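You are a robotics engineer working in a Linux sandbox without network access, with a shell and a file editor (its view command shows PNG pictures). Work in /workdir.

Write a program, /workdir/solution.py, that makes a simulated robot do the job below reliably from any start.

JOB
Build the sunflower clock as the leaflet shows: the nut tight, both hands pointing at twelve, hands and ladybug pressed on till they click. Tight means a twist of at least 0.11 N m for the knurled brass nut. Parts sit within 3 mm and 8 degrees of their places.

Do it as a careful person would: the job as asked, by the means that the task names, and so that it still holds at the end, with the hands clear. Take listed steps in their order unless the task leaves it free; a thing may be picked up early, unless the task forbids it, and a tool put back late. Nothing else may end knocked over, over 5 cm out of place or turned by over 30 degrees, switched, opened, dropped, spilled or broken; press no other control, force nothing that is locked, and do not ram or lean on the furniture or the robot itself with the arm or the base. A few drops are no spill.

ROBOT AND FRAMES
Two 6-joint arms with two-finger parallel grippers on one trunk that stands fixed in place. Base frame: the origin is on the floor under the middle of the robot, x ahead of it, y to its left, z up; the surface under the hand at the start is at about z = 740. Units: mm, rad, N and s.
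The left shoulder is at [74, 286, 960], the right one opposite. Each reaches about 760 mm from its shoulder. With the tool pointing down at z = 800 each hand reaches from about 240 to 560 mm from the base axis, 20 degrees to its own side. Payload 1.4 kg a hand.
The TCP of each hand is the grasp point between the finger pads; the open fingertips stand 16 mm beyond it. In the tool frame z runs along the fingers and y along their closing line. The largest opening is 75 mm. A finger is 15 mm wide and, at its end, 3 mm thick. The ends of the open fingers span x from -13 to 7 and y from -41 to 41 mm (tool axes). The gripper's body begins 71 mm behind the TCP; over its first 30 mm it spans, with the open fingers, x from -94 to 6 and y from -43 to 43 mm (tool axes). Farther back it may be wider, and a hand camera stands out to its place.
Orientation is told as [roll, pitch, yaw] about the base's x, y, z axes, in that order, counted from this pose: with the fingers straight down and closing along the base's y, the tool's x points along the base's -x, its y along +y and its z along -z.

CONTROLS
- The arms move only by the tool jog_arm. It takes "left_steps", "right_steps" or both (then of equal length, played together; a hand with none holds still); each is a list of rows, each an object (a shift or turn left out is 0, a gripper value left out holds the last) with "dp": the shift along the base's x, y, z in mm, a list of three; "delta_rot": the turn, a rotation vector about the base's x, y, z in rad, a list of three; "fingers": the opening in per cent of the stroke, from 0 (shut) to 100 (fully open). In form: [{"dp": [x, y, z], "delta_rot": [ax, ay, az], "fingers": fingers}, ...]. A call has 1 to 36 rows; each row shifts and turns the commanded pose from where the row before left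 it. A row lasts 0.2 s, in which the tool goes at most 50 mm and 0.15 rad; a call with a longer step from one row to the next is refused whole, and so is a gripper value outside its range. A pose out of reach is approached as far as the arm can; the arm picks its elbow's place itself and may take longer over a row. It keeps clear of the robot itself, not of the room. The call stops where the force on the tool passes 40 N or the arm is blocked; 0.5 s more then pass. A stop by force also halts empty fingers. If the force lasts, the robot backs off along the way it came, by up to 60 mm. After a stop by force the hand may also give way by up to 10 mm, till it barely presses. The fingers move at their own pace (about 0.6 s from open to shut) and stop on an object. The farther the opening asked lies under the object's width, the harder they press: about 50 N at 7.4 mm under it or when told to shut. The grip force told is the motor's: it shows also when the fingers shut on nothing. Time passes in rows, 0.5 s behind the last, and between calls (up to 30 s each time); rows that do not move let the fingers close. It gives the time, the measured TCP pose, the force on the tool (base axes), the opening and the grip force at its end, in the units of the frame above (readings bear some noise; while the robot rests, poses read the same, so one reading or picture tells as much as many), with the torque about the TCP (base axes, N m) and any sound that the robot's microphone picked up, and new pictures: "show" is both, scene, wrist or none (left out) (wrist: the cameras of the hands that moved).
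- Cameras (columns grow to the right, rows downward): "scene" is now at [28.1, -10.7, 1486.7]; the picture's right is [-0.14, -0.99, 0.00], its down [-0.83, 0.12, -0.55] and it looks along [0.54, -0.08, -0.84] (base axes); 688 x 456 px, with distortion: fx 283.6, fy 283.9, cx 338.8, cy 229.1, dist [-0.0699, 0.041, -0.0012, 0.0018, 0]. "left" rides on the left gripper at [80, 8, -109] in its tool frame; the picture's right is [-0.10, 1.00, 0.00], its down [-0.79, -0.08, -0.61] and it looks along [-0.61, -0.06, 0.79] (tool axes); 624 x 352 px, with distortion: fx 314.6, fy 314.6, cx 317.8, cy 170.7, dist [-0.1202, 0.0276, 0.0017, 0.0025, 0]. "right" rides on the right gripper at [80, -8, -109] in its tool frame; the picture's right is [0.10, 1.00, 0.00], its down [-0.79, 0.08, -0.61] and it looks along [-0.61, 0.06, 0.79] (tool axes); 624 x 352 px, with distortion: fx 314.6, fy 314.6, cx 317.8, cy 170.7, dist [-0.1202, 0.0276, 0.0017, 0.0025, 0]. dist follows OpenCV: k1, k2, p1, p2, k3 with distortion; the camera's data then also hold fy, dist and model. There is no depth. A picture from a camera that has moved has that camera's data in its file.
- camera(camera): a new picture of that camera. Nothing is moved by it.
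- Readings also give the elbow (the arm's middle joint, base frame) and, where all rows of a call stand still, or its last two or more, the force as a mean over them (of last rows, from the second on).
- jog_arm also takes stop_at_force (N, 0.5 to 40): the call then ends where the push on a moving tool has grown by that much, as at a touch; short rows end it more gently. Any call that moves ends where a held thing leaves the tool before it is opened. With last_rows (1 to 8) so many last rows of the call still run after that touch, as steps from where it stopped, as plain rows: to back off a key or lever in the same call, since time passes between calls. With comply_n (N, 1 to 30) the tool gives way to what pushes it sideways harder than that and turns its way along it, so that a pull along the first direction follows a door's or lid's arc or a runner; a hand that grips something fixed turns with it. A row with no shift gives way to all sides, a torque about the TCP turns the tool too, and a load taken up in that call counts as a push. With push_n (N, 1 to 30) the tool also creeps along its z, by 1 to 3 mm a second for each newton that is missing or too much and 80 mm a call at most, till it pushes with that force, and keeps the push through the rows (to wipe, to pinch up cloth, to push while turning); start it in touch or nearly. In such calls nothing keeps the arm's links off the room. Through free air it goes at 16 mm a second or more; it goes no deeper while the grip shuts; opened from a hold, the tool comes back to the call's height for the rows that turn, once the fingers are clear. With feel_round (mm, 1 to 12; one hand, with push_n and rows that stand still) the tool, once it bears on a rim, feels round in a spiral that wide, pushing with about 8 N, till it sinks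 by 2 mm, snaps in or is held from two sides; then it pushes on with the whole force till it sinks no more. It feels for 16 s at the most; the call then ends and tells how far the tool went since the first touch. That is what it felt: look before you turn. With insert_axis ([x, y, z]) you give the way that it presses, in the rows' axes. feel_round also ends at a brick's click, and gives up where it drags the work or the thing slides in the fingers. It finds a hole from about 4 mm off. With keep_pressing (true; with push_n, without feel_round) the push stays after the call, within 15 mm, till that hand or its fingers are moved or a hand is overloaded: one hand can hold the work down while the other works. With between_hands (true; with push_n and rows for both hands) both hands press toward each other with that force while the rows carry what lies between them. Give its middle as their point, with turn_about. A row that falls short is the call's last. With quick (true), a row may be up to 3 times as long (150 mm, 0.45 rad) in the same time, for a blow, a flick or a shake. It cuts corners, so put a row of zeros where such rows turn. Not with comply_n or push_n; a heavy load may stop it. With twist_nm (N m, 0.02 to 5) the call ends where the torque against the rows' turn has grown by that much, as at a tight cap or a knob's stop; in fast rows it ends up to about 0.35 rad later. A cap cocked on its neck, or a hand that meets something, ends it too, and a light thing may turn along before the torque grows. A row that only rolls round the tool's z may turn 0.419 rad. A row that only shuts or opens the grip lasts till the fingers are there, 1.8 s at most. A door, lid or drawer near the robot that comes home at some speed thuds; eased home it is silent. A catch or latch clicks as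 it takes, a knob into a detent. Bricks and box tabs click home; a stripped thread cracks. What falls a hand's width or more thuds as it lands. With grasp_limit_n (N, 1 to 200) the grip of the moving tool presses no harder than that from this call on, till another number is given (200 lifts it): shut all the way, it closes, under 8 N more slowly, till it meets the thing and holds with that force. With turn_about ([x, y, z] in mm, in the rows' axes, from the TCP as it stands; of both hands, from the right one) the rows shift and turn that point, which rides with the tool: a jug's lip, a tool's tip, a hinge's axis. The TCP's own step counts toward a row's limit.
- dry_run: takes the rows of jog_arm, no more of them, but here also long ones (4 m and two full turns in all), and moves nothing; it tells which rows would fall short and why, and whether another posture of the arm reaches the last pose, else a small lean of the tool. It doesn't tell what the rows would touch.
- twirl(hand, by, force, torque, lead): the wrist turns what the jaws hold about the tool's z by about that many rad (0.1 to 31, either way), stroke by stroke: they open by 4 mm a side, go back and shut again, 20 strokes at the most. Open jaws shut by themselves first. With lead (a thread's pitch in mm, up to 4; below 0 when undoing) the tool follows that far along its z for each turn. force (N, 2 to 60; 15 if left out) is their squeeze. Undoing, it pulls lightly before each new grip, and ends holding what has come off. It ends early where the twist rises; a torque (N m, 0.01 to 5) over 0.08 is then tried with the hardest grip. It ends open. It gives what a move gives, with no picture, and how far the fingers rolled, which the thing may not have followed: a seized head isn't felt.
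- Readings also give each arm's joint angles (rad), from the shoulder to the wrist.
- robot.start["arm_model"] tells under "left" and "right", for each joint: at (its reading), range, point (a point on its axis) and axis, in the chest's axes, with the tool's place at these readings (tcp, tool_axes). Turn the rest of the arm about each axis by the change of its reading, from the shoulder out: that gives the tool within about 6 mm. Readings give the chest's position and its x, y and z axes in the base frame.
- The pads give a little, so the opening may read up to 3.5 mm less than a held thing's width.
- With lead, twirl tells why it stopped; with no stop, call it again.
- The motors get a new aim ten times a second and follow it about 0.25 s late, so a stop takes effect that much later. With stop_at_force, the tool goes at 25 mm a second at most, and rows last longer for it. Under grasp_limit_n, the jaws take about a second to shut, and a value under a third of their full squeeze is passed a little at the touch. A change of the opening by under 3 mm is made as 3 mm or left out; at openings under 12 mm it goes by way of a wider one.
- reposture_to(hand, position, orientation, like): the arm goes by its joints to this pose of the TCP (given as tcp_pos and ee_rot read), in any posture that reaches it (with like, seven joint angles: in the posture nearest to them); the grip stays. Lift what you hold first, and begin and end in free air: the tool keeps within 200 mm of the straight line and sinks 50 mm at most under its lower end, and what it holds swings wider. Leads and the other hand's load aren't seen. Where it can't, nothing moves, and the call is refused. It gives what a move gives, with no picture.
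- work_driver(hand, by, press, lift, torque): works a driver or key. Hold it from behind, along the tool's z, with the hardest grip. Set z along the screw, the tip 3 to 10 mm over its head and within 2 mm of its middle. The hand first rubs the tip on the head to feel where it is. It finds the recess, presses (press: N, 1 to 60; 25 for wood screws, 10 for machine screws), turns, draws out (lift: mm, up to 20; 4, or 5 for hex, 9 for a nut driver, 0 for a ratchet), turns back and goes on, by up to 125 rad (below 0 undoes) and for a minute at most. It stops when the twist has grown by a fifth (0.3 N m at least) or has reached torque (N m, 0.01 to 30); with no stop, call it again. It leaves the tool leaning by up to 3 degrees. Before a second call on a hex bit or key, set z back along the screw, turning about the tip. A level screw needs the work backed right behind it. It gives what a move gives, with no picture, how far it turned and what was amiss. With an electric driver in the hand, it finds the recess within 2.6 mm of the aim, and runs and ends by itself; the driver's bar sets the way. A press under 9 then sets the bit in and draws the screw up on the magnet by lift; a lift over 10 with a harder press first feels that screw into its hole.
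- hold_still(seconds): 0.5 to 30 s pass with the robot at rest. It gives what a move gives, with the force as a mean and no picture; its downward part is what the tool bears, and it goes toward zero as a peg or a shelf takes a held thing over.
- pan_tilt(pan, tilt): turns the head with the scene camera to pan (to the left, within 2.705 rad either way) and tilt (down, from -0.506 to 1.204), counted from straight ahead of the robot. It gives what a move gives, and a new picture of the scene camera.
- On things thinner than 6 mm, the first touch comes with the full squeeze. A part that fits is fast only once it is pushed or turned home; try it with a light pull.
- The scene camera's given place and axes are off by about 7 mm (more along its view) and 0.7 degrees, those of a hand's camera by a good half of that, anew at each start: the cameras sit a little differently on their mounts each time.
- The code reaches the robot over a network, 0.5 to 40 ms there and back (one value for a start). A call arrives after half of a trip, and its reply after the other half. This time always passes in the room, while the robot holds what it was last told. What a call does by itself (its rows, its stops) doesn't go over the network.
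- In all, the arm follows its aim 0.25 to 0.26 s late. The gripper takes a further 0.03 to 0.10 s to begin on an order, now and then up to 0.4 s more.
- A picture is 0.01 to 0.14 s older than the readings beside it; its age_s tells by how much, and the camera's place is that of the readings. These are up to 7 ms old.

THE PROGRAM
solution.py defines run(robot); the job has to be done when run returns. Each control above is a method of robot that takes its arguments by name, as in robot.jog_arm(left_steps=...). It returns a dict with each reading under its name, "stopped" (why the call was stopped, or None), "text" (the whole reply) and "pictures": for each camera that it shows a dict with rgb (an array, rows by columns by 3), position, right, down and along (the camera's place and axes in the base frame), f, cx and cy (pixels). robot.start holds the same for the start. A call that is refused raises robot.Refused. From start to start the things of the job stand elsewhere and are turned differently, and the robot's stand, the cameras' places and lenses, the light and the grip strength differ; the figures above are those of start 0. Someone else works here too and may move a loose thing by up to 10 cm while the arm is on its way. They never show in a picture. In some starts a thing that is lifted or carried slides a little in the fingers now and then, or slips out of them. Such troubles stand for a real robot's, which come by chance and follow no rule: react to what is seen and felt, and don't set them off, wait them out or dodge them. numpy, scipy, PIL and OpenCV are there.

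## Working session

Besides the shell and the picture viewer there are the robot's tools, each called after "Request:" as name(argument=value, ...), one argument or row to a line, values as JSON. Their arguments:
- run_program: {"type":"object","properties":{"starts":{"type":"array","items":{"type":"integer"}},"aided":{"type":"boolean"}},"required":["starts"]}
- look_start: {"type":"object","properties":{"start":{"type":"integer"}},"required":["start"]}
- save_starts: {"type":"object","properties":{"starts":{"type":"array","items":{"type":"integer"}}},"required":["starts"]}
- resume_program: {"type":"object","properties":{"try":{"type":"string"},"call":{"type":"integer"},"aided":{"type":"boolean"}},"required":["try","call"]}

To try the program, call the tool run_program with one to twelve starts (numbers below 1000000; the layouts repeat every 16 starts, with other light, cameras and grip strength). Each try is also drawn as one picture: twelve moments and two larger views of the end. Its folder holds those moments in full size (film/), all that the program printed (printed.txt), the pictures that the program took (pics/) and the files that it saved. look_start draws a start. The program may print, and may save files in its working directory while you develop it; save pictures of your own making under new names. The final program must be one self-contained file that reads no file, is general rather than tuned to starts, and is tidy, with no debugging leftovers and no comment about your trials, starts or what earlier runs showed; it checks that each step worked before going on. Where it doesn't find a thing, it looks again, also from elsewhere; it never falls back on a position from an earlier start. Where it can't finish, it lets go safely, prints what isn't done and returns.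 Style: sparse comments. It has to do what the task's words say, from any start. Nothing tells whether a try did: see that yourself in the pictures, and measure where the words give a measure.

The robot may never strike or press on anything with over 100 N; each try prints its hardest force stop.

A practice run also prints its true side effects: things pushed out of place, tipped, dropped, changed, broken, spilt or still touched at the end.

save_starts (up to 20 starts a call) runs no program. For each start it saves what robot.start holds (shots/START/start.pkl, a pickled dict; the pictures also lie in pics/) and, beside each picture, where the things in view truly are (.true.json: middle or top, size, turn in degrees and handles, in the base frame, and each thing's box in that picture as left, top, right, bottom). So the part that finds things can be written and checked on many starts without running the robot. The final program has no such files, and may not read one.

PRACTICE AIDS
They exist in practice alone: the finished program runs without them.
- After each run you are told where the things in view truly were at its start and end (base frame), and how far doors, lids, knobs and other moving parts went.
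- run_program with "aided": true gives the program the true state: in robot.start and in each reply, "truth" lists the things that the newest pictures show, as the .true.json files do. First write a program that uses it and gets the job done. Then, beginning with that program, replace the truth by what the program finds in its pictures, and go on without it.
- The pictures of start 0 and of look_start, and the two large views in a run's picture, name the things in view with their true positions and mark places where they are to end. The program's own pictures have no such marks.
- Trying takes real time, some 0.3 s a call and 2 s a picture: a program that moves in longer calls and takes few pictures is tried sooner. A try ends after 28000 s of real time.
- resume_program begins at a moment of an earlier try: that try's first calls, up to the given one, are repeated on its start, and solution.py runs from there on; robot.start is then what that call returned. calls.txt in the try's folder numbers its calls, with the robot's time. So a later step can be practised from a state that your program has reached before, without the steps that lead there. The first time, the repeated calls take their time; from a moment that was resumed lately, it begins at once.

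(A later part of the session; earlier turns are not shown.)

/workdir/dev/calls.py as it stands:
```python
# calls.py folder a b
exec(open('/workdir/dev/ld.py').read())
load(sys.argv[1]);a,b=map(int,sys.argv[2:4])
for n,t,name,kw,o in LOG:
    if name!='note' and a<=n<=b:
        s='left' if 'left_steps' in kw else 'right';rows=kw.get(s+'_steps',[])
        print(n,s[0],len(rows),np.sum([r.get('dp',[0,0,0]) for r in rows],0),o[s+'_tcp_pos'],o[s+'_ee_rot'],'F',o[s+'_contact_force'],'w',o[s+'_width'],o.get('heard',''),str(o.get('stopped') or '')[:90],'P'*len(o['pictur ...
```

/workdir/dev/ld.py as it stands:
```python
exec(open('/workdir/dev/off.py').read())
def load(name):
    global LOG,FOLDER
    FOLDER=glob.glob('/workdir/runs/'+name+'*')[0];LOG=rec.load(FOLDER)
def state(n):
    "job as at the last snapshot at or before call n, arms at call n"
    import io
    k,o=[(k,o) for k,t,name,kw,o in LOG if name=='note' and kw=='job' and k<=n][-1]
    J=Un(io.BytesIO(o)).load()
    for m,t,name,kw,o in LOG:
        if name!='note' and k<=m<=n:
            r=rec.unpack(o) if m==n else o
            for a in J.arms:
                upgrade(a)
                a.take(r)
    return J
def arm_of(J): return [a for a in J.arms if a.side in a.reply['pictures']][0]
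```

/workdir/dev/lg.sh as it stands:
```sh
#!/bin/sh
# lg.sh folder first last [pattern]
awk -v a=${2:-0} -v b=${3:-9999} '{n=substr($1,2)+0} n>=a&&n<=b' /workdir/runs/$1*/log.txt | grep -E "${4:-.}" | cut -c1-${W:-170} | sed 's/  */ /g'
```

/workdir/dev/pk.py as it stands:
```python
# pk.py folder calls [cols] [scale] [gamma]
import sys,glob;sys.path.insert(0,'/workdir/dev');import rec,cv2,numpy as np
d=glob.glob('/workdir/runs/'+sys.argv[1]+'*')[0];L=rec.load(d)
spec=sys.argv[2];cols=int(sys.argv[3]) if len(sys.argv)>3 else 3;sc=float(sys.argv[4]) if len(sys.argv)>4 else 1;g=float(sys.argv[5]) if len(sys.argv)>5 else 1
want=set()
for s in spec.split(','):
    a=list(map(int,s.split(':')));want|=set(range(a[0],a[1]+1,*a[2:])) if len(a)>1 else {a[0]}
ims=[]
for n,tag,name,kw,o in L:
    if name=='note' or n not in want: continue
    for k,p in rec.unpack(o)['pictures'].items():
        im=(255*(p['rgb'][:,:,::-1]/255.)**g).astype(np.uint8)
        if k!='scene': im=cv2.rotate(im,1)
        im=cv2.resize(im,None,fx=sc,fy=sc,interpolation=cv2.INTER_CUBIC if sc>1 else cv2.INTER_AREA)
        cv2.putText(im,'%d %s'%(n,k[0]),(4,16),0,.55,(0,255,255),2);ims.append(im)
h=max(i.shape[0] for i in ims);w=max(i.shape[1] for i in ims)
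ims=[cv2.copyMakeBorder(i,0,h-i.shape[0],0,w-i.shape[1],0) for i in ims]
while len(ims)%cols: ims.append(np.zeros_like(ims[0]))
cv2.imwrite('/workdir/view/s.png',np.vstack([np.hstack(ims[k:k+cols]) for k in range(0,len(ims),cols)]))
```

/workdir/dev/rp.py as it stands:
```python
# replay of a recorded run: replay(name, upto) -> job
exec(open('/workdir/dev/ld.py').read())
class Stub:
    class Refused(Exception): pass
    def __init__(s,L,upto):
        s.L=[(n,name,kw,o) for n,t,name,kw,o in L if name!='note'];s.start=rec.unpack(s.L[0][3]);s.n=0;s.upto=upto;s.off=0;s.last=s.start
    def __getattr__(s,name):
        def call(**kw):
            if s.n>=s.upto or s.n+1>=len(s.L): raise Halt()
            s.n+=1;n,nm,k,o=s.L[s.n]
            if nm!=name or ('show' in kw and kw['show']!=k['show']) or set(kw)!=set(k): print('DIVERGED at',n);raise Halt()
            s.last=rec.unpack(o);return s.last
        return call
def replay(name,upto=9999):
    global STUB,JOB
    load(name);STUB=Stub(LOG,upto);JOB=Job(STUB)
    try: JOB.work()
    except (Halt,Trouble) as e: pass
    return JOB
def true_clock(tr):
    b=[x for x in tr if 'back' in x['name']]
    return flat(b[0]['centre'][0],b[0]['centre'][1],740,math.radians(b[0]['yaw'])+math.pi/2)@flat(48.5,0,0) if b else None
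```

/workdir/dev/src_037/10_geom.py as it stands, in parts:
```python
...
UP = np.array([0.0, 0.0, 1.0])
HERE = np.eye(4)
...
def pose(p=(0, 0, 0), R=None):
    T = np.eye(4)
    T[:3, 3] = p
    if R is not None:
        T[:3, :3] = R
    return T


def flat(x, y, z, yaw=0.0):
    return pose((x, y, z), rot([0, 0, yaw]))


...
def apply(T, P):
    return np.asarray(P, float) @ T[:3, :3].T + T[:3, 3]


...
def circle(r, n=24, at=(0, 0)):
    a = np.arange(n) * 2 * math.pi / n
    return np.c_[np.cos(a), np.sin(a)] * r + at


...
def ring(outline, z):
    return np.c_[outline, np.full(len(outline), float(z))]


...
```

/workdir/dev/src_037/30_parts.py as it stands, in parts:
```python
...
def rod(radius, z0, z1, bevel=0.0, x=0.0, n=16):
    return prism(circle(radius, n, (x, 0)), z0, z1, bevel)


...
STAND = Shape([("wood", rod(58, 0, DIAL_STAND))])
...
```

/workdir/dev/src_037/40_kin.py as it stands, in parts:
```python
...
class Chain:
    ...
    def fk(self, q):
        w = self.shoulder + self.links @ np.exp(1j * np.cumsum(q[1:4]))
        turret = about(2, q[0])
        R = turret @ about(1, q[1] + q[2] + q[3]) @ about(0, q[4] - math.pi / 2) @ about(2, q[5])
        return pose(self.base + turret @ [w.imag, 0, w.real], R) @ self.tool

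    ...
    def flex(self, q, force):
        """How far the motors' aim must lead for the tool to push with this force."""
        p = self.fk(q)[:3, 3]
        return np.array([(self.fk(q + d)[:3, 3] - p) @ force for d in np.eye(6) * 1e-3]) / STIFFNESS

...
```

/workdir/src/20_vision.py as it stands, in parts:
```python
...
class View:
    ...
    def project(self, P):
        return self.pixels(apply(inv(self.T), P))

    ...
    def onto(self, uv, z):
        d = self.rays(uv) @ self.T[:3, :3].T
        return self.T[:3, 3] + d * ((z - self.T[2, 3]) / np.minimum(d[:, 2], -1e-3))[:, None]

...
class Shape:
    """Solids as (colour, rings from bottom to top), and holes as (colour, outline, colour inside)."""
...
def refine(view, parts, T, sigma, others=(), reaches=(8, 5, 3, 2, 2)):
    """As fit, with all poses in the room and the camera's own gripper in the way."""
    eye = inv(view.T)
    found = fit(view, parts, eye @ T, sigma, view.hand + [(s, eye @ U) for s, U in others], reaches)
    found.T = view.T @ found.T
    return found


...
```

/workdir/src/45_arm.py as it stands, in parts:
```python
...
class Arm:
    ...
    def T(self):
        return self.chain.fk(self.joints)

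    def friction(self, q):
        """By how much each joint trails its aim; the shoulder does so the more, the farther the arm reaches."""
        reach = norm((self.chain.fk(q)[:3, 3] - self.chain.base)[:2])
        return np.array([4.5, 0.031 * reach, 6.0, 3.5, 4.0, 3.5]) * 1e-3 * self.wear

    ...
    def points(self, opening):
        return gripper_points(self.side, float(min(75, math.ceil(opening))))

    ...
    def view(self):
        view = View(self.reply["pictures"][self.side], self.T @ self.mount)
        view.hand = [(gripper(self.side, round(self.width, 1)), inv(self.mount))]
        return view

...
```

View /workdir/view/s.png

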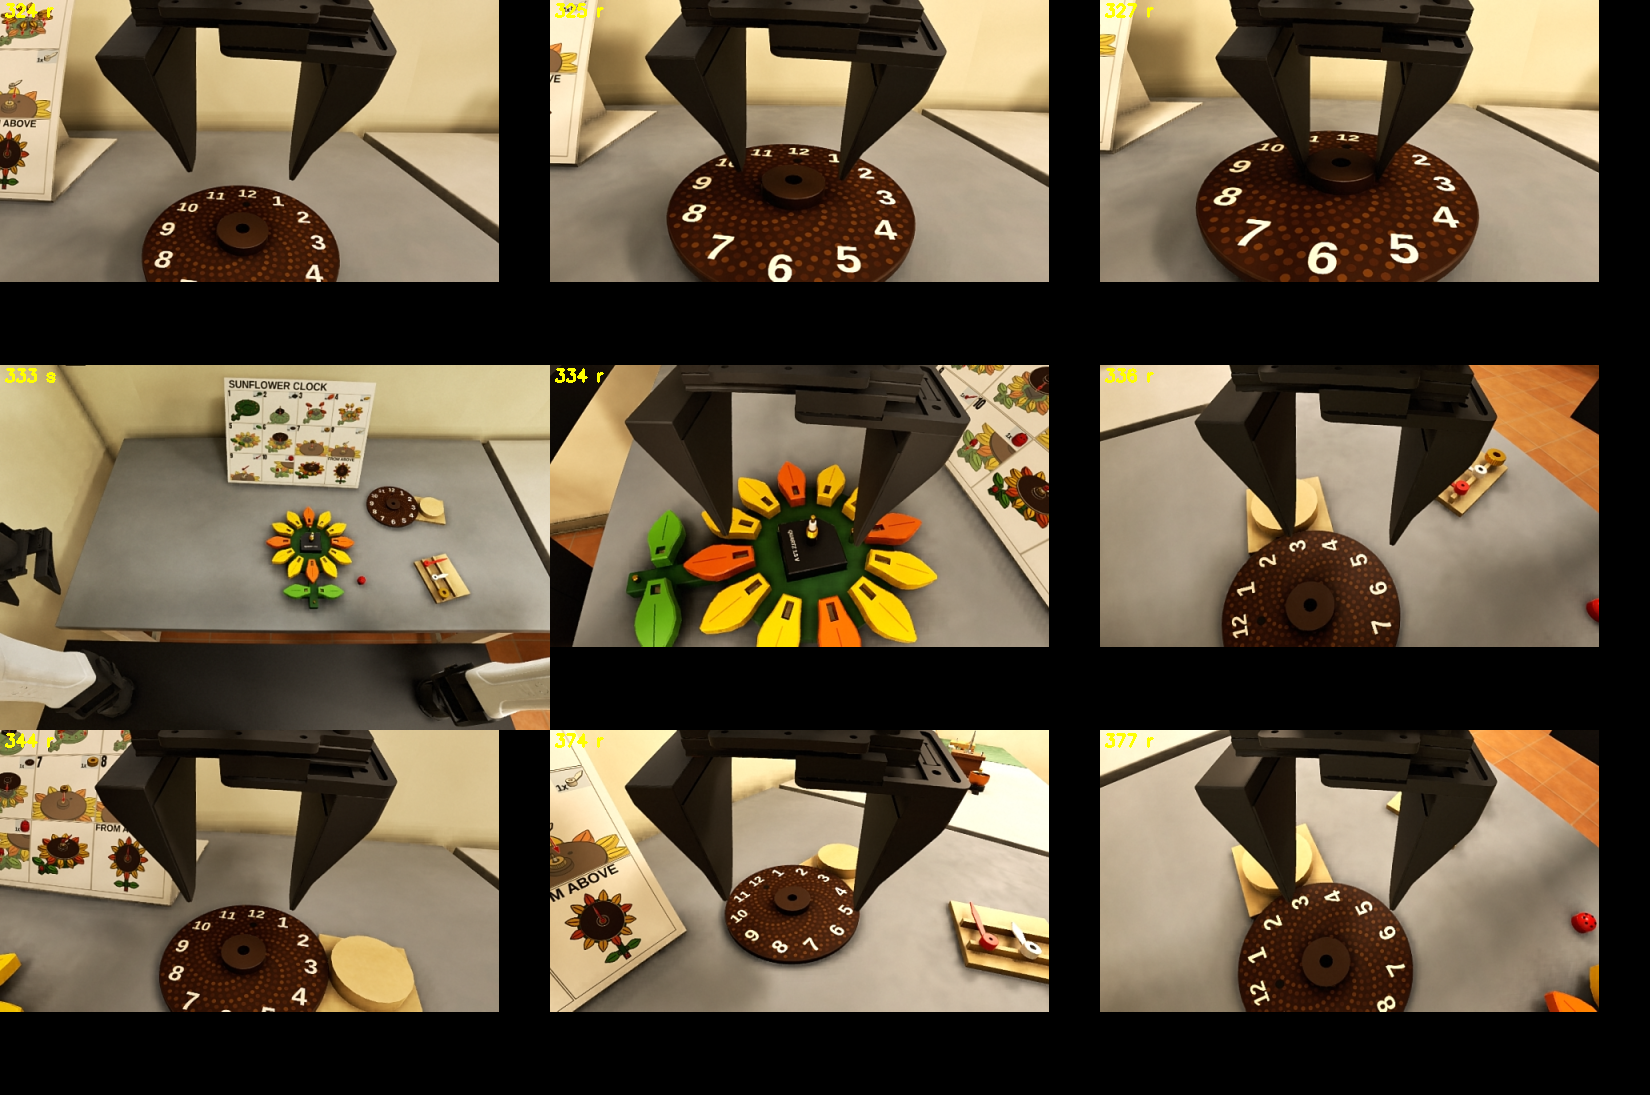

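```bash
cd /workdir && W=150 dev/lg.sh 040_start66 0 320 'PLAN|landed|bedded|miss|cal ' | cut -c1-130; python dev/calls.py 040_start66 352 357 | cut -c1-200
```

```text
[6] cal [25.9 1.8] [ -1.9 -0.7 -2.4 -30.7 -19.9 14.4] [-7.9 -3.6 1.5] [-3. 8.2] [0. 0.]
[7] cal [27.2 27. 3.2] [ -2.2 -1.8 1.2 -30.4 -21.6 3. ] [-6.9 -3.4 1.8] [-3.1 9.2] [0. 0.]
[8] cal [33.4 33.6 30.8 9.2] [ -2.1 -2.2 14.1 -44.6 -16.4 18.3] [-6.9 -3.1 4.4] [-4.1 7.7] [0. 0.]
[9] cal [39.6 39.7 39.6 38.8 15.5] [ -2.3 -1. 16. -45.4 -18.2 8.6] [-6.5 -3. 5.2] [-4.2 8.4] [0. 0.]
[9] PLAN movement [ 440.9 -321.5] ('right', 0.0, 1.57) seat [0. 0.] via None
[12] miss [-0.7 0.6 -1.2 -0. 0.2 -0.3]
[20] landed None [0.7 0.4 6.1] [-0.6 0.4 -0.5 0.3 1.1 -0.4] [-3.3, -1.2, 3.0] 
[22] bedded [-0.2 -0.3 0.4 0.1 0.9 -0.5]
[24] PLAN orange petal [463.9 26.4] ('right', -0.2, 3.14) seat [ 0. -68.] via None
[27] miss [ 1.4 -0.2 -0.8 -0. -0.4 -0.1]
[35] landed None [-1.2 -0. 7.9] [-1.4 -0.3 0.3 -0.6 -0.5 0.1] [-1.2, -0.3, 5.6] 
[37] bedded [-1.7 0.1 1. -0.6 -0.2 0.4]
[39] PLAN orange petal [416.2 104. ] ('left', -0.2, 3.14) seat [-0. 68.] via None
[41] cal [25.9 2.8] [ -9.2 0.4 -9.3 -36.6 -29.1 -26.8] [-12.3 -0.4 -0.9] [ 0.9 -0.3] [0. 0.]
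[42] cal [26.5 28.1 3.4] [ -9. 0.2 -4.1 -40. -29.3 -24.7] [-11.9 -0.5 0.4] [ 1.2 -0.3] [0. 0.]
[43] cal [28.3 29.7 28.8 5.5] [ -7.4 0.5 -3.1 -40.9 -29.3 -23.2] [-11.9 -1. 0.6] [ 1.2 -0.4] [0. 0.]
[44] cal [35.1 38.8 38.7 39.8 14.9] [ -2.7 2.2 -1. -43.7 -26.2 -11. ] [-12.4 -2.4 1.5] [ 1.6 -0.6] [0. 0.]
[44] PLAN orange petal [416.2 104. ] ('left', -0.2, 3.14) seat [-68. -0.] via None
[48] miss [ 1.4 0.6 1.2 -0. -0.1 0. ]
[55] landed None [-0.1 -0.4 6.1] [-0.2 -0.7 0.2 -0.2 -1.1 -0.4] [-2.1, 1.0, 5.4] 
[57] bedded [-0. -0.1 1.4 0.1 -0.7 -0.6]
[59] PLAN orange petal [343.9 303.9] ('left', -0.2, 3.14) seat [-0. 68.] via None
[62] miss [-0.2 -2. 0.1 -0.2 0.1 0.2]
[71] landed None [-0. 1. 9.5] [0.5 1.3 1.1 1.6 0.5 0.1] [-3.7, 1.4, 2.9] 
[73] bedded [0.1 0.9 2.1 1.7 0.3 0. ]
[75] PLAN orange petal [586.4 103.9] ('left', -0.5, 1.57) seat [68. 0.] via [371.6 110.6]
[78] miss [-0.7 -0.9 0.9 -0.2 0.1 -0.1]
[83] PLAN orange petal [371.2 113. ] ('right', -0.35, 1.57) seat [68. 0.] via None
[88] miss [ 0.4 1.3 1.9 0.1 -0.1 -0.1]
[96] landed None [-0.2 0.4 2.5] [-1.1 0.9 1.7 -0.5 1.4 0.2] [2.4, 0.7, 5.7] 
[98] bedded [-0.8 0.8 2.6 0.4 1.6 0.3]
[100] PLAN yellow petal [358.9 33.9] ('right', 0.0, 3.14) seat [-34. -58.9] via None
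[103] miss [ 0.6 1.4 -1.3 0.2 0.1 -0.1]
[110] landed None [-1.2 -0.9 7.9] [-2.2 -0.6 -1.7 -0.4 0.8 -0. ] [0.4, 0.0, 2.8] 
[112] bedded [-2.5 -0.7 -1.4 -0.2 1.4 -0.2]
[114] PLAN yellow petal [304.5 122.7] ('right', 0.0, 1.57) seat [34. 58.9] via None
[117] miss [-0.3 -0.4 0.4 -0.2 0.3 0. ]
[124] landed None [-2.1 1.5 3.6] [-2. 1.8 -1.1 0.9 1.1 -0. ] [0.7, 0.9, 3.7] 
[126] bedded [-1.5 1.5 -0.4 1.2 1.5 -0.2]
[128] PLAN yellow petal [ 561.4 -228.6] ('right', -0.35, 0) seat [58.9 34. ] via None
[131] miss [ 1.1 0.2 -0.1 -0.1 -0. 0.1]
[138] landed None [0.7 0.8 2.5] [ 0.3 0.8 -0.7 -0.1 0.8 -0.2] [1.2, 1.2, 5.6] 
[140] bedded [ 0.1 -0.1 0.8 -0. 0.8 -0.2]
[142] PLAN yellow petal [409.1 223.6] ('left', -0.2, 3.14) seat [-58.9 34. ] via None
[146] miss [ 0.5 0.9 0.7 0.1 0. -0.2]
[159] landed 11.0 [ 1. -0.6 9.5] [ 0.3 -0.5 8.6 1. 0.2 0.1] [1.5, -1.9, 3.7] 
[170] landed None [-0.9 -0.2 9.4] [ 0.7 -0.2 -0.2 0.6 -1.1 0. ] [1.3, -1.3, 5.0] 
[172] bedded [ 0.1 -0.2 0.8 0.6 -0.3 -0.1]
[174] PLAN yellow petal [296.4 411.4] ('left', 0.0, 1.57) seat [-34. 58.9] via None
[177] miss [ 1.9 1. 0.5 0.2 -0.4 0.3]
[185] landed None [ 0. -0.7 8.6] [ 0.6 0.9 -0.1 1.4 0.5 -0.1] [-2.5, 1.4, 2.1] 
[187] bedded [-0.7 -0.1 1.8 2.4 0.9 -0.5]
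[189] PLAN yellow petal [253.5 292.2] ('left', 0.0, 0) seat [ 34. -58.9] via [308.8 40. ]
[192] miss [ 0.1 -0.8 0.3 -0.1 -0.1 0. ]
[197] PLAN yellow petal [308.2 41.5] ('right', 0.0, 0) seat [ 34. -58.9] via None
[202] miss [ 0.6 1.3 0.4 0.3 0.1 -0.1]
[215] landed None [-0.4 -0.6 9.2] [-0.1 -1.1 0.1 -1.1 -0.4 -0.2] [0.9, -0.7, 3.7] 
[217] bedded [-0.7 -0.2 1.1 -0.9 0. -0.1]
[219] PLAN yellow petal [630.2 -77.8] ('right', -0.63, -1.57) seat [ 58.9 -34. ] via [319.4 21.6]
[223] miss [ 1.6 0.5 -0.6 -0. -0.2 0. ]
[228] PLAN yellow petal [323.2 19.3] ('right', -0.2, 0) seat [ 58.9 -34. ] via None
[231] miss [ 0.7 -0.4 0.2 -0.1 -0.2 -0.4]
[239] landed None [-0.5 -0.7 4.5] [-0.4 -1.1 0.1 -1.1 0.9 -0.4] [-3.0, -1.0, 3.7] 
[241] bedded [-0.2 -0.6 1.3 -1.4 1.3 -0.6]
[243] PLAN yellow petal [558.9 241.4] ('left', -0.35, 1.57) seat [-58.9 -34. ] via None
[247] miss [-1.1 1. 0.5 -0.1 0.1 -0.3]
[255] landed None [ 0.8 -1.2 0.2] [ 0.6 -1.5 -0.3 -0.4 -2.2 0.1] [1.6, -3.3, 7.7] 
[257] bedded [ 0.3 -0.6 0.4 -0.3 -1.9 0.1]
[259] PLAN leaf [ 355.1 -279.9] ('right', 0.0, 0) seat [-145. 19.] via None
[263] miss [ 0.1 0.6 -0.3 0.2 0.1 -0.2]
[272] landed 11.0 [-0.3 0.9 9. ] [ 0.4 0.6 7.7 0.2 0.3 -0.1] [-1.8, -0.6, 2.9] 
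[285] landed 11.0 [-0.6 -0.6 8.6] [-0.3 -0.9 8.2 -0.5 0.5 -0.2] [-1.7, -0.8, 2.7] 
[291] landed 11.0 [ 1. -1.9 9.3] [ 1.1 -1.2 8.7 0.1 -0.1 -0.3] [-0.2, -0.3, 2.1] 
[299] landed None [0.7 0.6 8.2] [ 0.6 0.9 -1.9 0.7 0. -0.2] [-1.6, -0.3, 1.9] 
[301] bedded [ 0.7 0.6 -1.7 0.6 0.1 -0.3]
[303] PLAN leaf [ 294.9 -275. ] ('right', 0.0, 0) seat [-145. -19.] via None
[306] miss [ 1. 2.2 -1.3 0.5 0. -0.2]
[316] landed None [ 0.6 -1.3 7.4] [ 1.4 -1.6 -1.2 -0.7 -0.4 -0.4] [-1.2, -0.8, 4.7] 
[318] bedded [ 0.6 -1.2 -0.9 -0.3 0.6 -0.7]
[320] PLAN dial [ 579.6 -477.8] ('right', -0.35, 5.76) seat [0. 0.] via None
352 r 4 [ 3.9  1.1 48.2] [462.8, -100.9, 809.7] [-0.028, 0.021, 0.026] F [0.9, 0.5, -0.7] w 63.0   P
353 r 5 [ 5.9 -5.3 24.7] [469.5, -104.4, 847.0] [-0.028, 0.026, 0.027] F [-2.3, -1.0, -0.1] w 67.8   P
354 r 5 [-12.1   6.2 -56.4] [460.7, -102.1, 795.5] [-0.028, 0.035, 0.026] F [-1.3, -0.7, 0.0] w 67.8   P
355 r 4 [ -2.9  -0.5 -21.9] [456.9, -100.9, 772.4] [-0.031, 0.037, 0.026] F [-1.6, -1.4, 2.2] w 67.8   
356 r 2 [10.5  6.1 18.5] [462.5, -97.2, 777.5] [-0.024, 0.015, 0.021] F [-0.7, 0.4, -0.5] w 67.8   
357 r 2 [-3.2 -3.2 -6.9] [464.2, -97.1, 780.0] [-0.024, 0.015, 0.019] F [-2.0, -2.4, 0.5] w 67.8   
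```

```bash
cd /workdir && W=150 dev/lg.sh 040_start68 0 293 'PLAN|landed|bedded|cal ' | cut -c1-130;  W=190 dev/lg.sh 040_start68 246 250 | grep -v settled; python dev/pk.py 040_start68 169,171,172,178,245,247,248,249,253 3 0.8 1
```

```text
[6] cal [25.5 6.1] [ -8. -0.8 -1.6 -3.1 -12.8 35. ] [-0.5 -1.5 0. ] [-18.6 10.3] [0. 0.]
[7] cal [30.7 33. 11.1] [ -8.2 -1.3 5.4 -4.8 -16.1 28.7] [ 1. -1.7 1.3] [-18.9 10.2] [0. 0.]
[8] cal [36.6 42. 38.4 17.4] [ -8.5 0. 14.7 -16. -15.5 31.5] [ 0.9 -1.6 3.4] [-20.1 9.8] [0. 0.]
[9] cal [42.3 47.5 46.2 46.2 23.1] [ -8.7 1.5 15.4 -16.5 -17.3 26.2] [ 1. -1.7 3.9] [-20.1 10.1] [0. 0.]
[9] PLAN movement [ 440. -212.3] ('right', 0.0, 0.0) seat [0. 0.] via None
[23] landed None [0.9 1.2 5. ] [ 1.6 0.6 -1.2 1.3 -0.2 -0.2] [0.8, 1.0, 5.2] 
[25] bedded [ 1.8 1. -0.4 1.5 -0.4 -0.2]
[27] PLAN orange petal [368. 95.7] ('right', 0.0, -1.57) seat [68. 0.] via None
[39] landed None [ 0.1 1. 10. ] [-2.3 -0. 0.5 -0.8 0.6 0. ] [0.6, -0.2, 5.4] 
[41] bedded [-1.8 0.1 1.1 -1.3 1. 0.5]
[43] PLAN orange petal [248. 218.2] ('right', -0.35, 3.14) seat [ 0. -68.] via None
[53] landed None [-0.7 0.2 6.8] [-0.4 -0.9 0.4 -0.3 -0.3 -0.2] [0.3, -1.0, 5.7] 
[55] bedded [-0.1 -0.7 1.1 -0.2 -0.3 0.1]
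[57] PLAN orange petal [520.5 260.7] ('left', 0.0, 3.14) seat [-68. -0.] via None
[59] cal [25.8 1.6] [ -5.2 0.2 5.1 37.1 -18.4 30.4] [10. -2.9 0. ] [0.2 0.1] [0. 0.]
[60] cal [28.9 27.2 4.2] [ -4.1 0.9 8.9 34.6 -17.1 38. ] [10.2 -3.5 1.3] [0.5 0.3] [0. 0.]
[61] cal [29.3 28.2 29.3 4.5] [ -3.7 1. 9.6 33.9 -17.3 38.6] [10.2 -3.7 1.4] [0.4 0.2] [0. 0.]
[62] cal [31.3 30.6 31.4 31.4 6.6] [ -2.2 2.5 10.2 31.9 -15.8 41.1] [ 9.9 -3.8 1.9] [0.5 0.1] [0. 0.]
[62] PLAN orange petal [520.5 260.7] ('left', 0.0, 3.14) seat [-68. -0.] via None
[73] landed None [-0.8 -0.2 8.6] [-1.2 -0.4 0.6 0.7 0.4 0.1] [0.8, -0.9, 3.1] 
[75] bedded [-1.3 -0.2 1.2 0.6 0.8 0.1]
[77] PLAN orange petal [285.5 415.7] ('left', 0.0, 3.14) seat [-0. 68.] via None
[91] landed None [-0.2 0.7 7.7] [-0.3 0.6 -0. 0.9 -0.5 0.3] [2.3, -2.7, 4.7] 
[93] bedded [ 0. 1. 1.5 1.2 -0.1 0.1]
[95] PLAN yellow petal [302.8 483.4] ('left', 0.0, 0) seat [-58.9 -34. ] via None
[105] landed None [-0.3 0.1 7.8] [-0.3 -0.4 1.1 -0.9 -1. -0. ] [-1.8, 0.7, 4.2] 
[107] bedded [-0.6 -0.2 2.3 -0.9 0.4 -0.3]
[109] PLAN yellow petal [349.2 215.6] ('left', 0.0, 0) seat [34. 58.9] via None
[120] landed None [ 0.5 -0.2 9.9] [0.4 1. 0.3 1.3 0.8 0.4] [-3.6, 1.4, 2.9] 
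[122] bedded [-0.3 -0.4 2.9 1.8 1.5 0.5]
[124] PLAN yellow petal [313.3 282.6] ('left', 0.0, 3.14) seat [-34. 58.9] via None
[135] landed None [-0.4 0.2 8.4] [-1. -0. -2. 0.3 0.1 0.2] [1.1, -0.9, 3.8] 
[137] bedded [-0.7 -0. -0.5 0.2 1. 0. ]
[139] PLAN yellow petal [503.1 353.8] ('left', 0.0, 3.14) seat [58.9 34. ] via None
[149] landed None [-0.3 0.3 5.6] [-1.4 0.5 -1.7 -0.3 0.7 -0.3] [-2.9, 1.8, 3.7] 
[151] bedded [-1. -0. -0. -0.6 1.1 -0.5]
[153] PLAN yellow petal [368.9 308.9] ('left', 0.0, 3.14) seat [-58.9 34. ] via None
[166] landed None [-1.1 0.1 8.6] [-1.2 -0.2 -0.4 -0.7 -0.6 0.1] [-0.2, -0.1, 4.0] 
[168] bedded [-1.8 0.1 0.4 -0.7 -0.2 -0.4]
[170] PLAN yellow petal [552. 452.7] ('left', 0.0, 3.14) seat [-34. -58.9] via None
[179] PLAN yellow petal [552. 452.7] ('left', 0.0, 3.14) seat [-34. -58.9] via None
[192] landed None [-0.5 -1.2 7.5] [-1.7 -1.6 -3.2 -1.1 0.5 0.2] [-0.9, 0.4, 3.8] 
[194] bedded [-1.7 -1.3 -0.3 -1.1 1. -0.2]
[196] PLAN yellow petal [537.5 145.6] ('left', -0.5, 0) seat [ 34. -58.9] via None
[210] landed None [ 0.1 -0.2 11.4] [-2.8 -0.9 1.1 -0.1 -0.1 -0. ] [-2.0, 2.7, 4.1] 
[212] bedded [-2.3 -1.3 3.2 -0.2 -0.1 0. ]
[214] PLAN yellow petal [640.5 283.2] ('left', -0.5, 0) seat [ 58.9 -34. ] via None
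[223] PLAN yellow petal [640.5 283.2] ('left', -0.5, 0) seat [ 58.9 -34. ] via None
[242] landed None [-0.6 0.5 8.7] [-1.3 0.5 0.4 -0.5 0. 0. ] [2.0, -0.5, 4.8] 
[244] bedded [-1.2 0.4 1.7 -0.6 -0.4 0.1]
[246] PLAN leaf [ 262.1 -276. ] ('right', 0.0, 0) seat [-145. 19.] via None
[254] PLAN leaf [329.3 91.8] ('left', 0.0, 3.14) seat [-145. 19.] via None
[265] landed None [0.6 0.4 4.8] [ 0.3 0.3 -0.4 1.1 0.1 0.3] [-0.9, 1.1, 4.7] 
[267] bedded [-0.8 -0.6 1. 0.9 0.4 0.4]
[269] PLAN leaf [ 344.3 -260.7] ('right', 0.0, 3.14) seat [-145. -19.] via None
[289] landed None [0.2 0.5 8.8] [-0.1 -0.6 -1. -0.7 -0. 0.2] [-1.6, -1.8, 3.2] 
[291] bedded [-0.3 -0.5 -0.1 -0.8 0.4 0.6]
[293] PLAN dial [ 515.8 -382.2] ('right', 0.0, 1.05) seat [0. 0.] via None
[246] clock 0.86 154 [-0.2 -0.7 0.7 0.1 -0.4 0.3]
[246] PLAN leaf [ 262.1 -276. ] ('right', 0.0, 0) seat [-145. 19.] via None
[248] leaf 0.96 0.35 89 [ 2.5 1.6 0.5 0.1 -0. 0. ]
[249] leaf 0.00 0 [-0. 0. 0. -0. 0. -0.]
[249] TROUBLE the leaf isn't under the fingers
```

View /workdir/view/s.png

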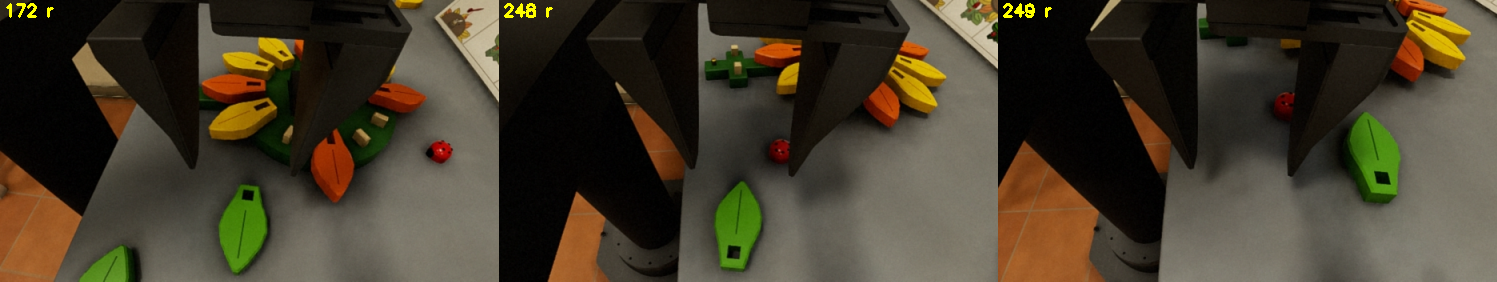

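```bash
cd /workdir && cat dev/v.py | sed -n '/def draw/,/def bundle/p'; cat > /tmp/q.py <<'EOF'
exec(open('/workdir/dev/rp.py').read())
load('040_start66')
J=state(344);a=arm_of(J);v=a.view();S=J.fixtures[STAND];print(S[:3,3])
best=[]
for r in (30,32,34,36,38):
  for h in (20,22,24):
    sh=Shape([("wood",rod(r,h-1,h,n=32))])
    f=refine(v,[(sh,HERE)],flat(589,-478,740),[6,6,.3,.003,.003,.01]);best.append((round(f.share,2),r,h,f.T[:3,3]))
print(sorted(best,key=lambda b:-b[0])[:4])
img=cv2.resize(v.raw[...,::-1],None,fx=3,fy=3,interpolation=cv2.INTER_CUBIC).copy()
for r,z,c in ((34,24,(0,0,255)),(34,6,(0,255,0))):
    for p in v.project(ring(circle(r,40,(589,-478)),740+z)): cv2.circle(img,tuple((p*3+1).round().astype(int).tolist()),1,c,-1)
cv2.imwrite('view/s.png',img[550:,950:1700])
for px in ((405,251),(497,262),(527,351)): print(v.onto([px],746))
load('040_start68');J=state(472);a=J.arms[0]
for push in (0,5,10,12,17,23,30):
    U=pose(-a.shift)@a.chain.fk(a.q+a.chain.flex(a.q,-UP*push)+np.array([0,1,0,0,0,0])*a.friction(a.q))
    P=apply(U,a.points(20));print(push,U[:3,3],np.maximum(P[:,0]-168,P[:,2]-854).min())
EOF
python /tmp/q.py
```

```text
def draw(view,things,others=(),sc=2,im=None,col=(255,0,255)):
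    if im is None: im=cv2.resize(view.raw[:,:,::-1],None,fx=sc,fy=sc,interpolation=cv2.INTER_CUBIC)
    for i,(s,T) in enumerate(things):
        rest=[t for j,t in enumerate(things) if j!=i]+list(others)
        idx=outline(view,s,T,rest)[0]
        for u in view.pixels(apply(T,s.points[idx])):
            cv2.circle(im,tuple((((u+.5)*sc-.5)*16).astype(int)),14,col,-1,cv2.LINE_AA,4)
    return im
def tile(ims,cols,out,flip=True):
    ims=[cv2.rotate(i,1) if flip else i for i in ims]
    h=max(i.shape[0] for i in ims);w=max(i.shape[1] for i in ims)
    ims=[cv2.copyMakeBorder(i,0,h-i.shape[0],0,w-i.shape[1],0) for i in ims]
    while len(ims)%cols: ims.append(np.zeros_like(ims[0]))
    cv2.imwrite('/workdir/view/'+out,np.vstack([np.hstack(ims[k:k+cols]) for k in range(0,len(ims),cols)]))
def toolT(o,h): return pose(o[h+'_tcp_pos'],Rotation.from_euler('xyz',o[h+'_ee_rot']).as_matrix()@DOWN)
def topview(view,z,x0,x1,y0,y1,ppm=6,F=np.eye(4)):
    xs=np.arange(x0,x1,1/ppm);ys=np.arange(y1,y0,-1/ppm)
    P=np.stack(np.broadcast_arrays(xs[None],ys[:,None],z),-1)
    uv=view.project(apply(F,P)).astype(np.float32)
    im=cv2.remap(view.raw[:,:,::-1],uv[...,0],uv[...,1],cv2.INTER_CUBIC)
    for x in range(int(np.ceil(x0/10))*10,int(x1),10):
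        cv2.line(im,(int((x-x0)*ppm),0),(int((x-x0)*ppm),im.shape[0]),(255,255,0) if x else (255,0,255),1); cv2.putText(im,str(x),(int((x-x0)*ppm)+1,12),0,.4,(255,0,0),1)
    for y in range(int(np.ceil(y0/10))*10,int(y1),10):
        cv2.line(im,(0,int((y1-y)*ppm)),(im.shape[1],int((y1-y)*ppm)),(255,255,0) if y else (255,0,255),1); cv2.putText(im,str(y),(1,int((y1-y)*ppm)-2),0,.4,(255,0,0),1)
    return im
def bundle(fn,p,free,views,Ts,sig=None,others=None,reaches=(8,5,3,2,2),shared=None,psig=3.0,step=2.0,verbose=True):
[ 579.6 -477.8  740. ]
[(np.float64(0.47), 36, 24, array([ 591.5, -477.4,  740. ])), (np.float64(0.46), 36, 22, array([ 593.4, -478.5,  740.1])), (np.float64(0.38), 36, 20, array([ 595.4, -480.3,  740. ])), (np.float64(0.37), 38, 20, array([ 593.6, -478.9,  740. ]))]
[[1013.6 -160.5  746. ]]
[[1064.   64.  746.]]
[[6521.3 4125.8  746. ]]
0 [249.  -51.3 769.8] 18.521976506617193
5 [248.  -55.7 762.3] 10.696409752120076
10 [246.9 -60.3 754.8] 2.970295790929754
12 [246.4 -62.1 751.9] -0.0910871857016673
17 [245.  -66.9 744.7] -7.668898163324911
23 [243.3 -72.8 736.2] -13.874727287656242
30 [241.1 -79.9 726.6] -16.280517433545583
```

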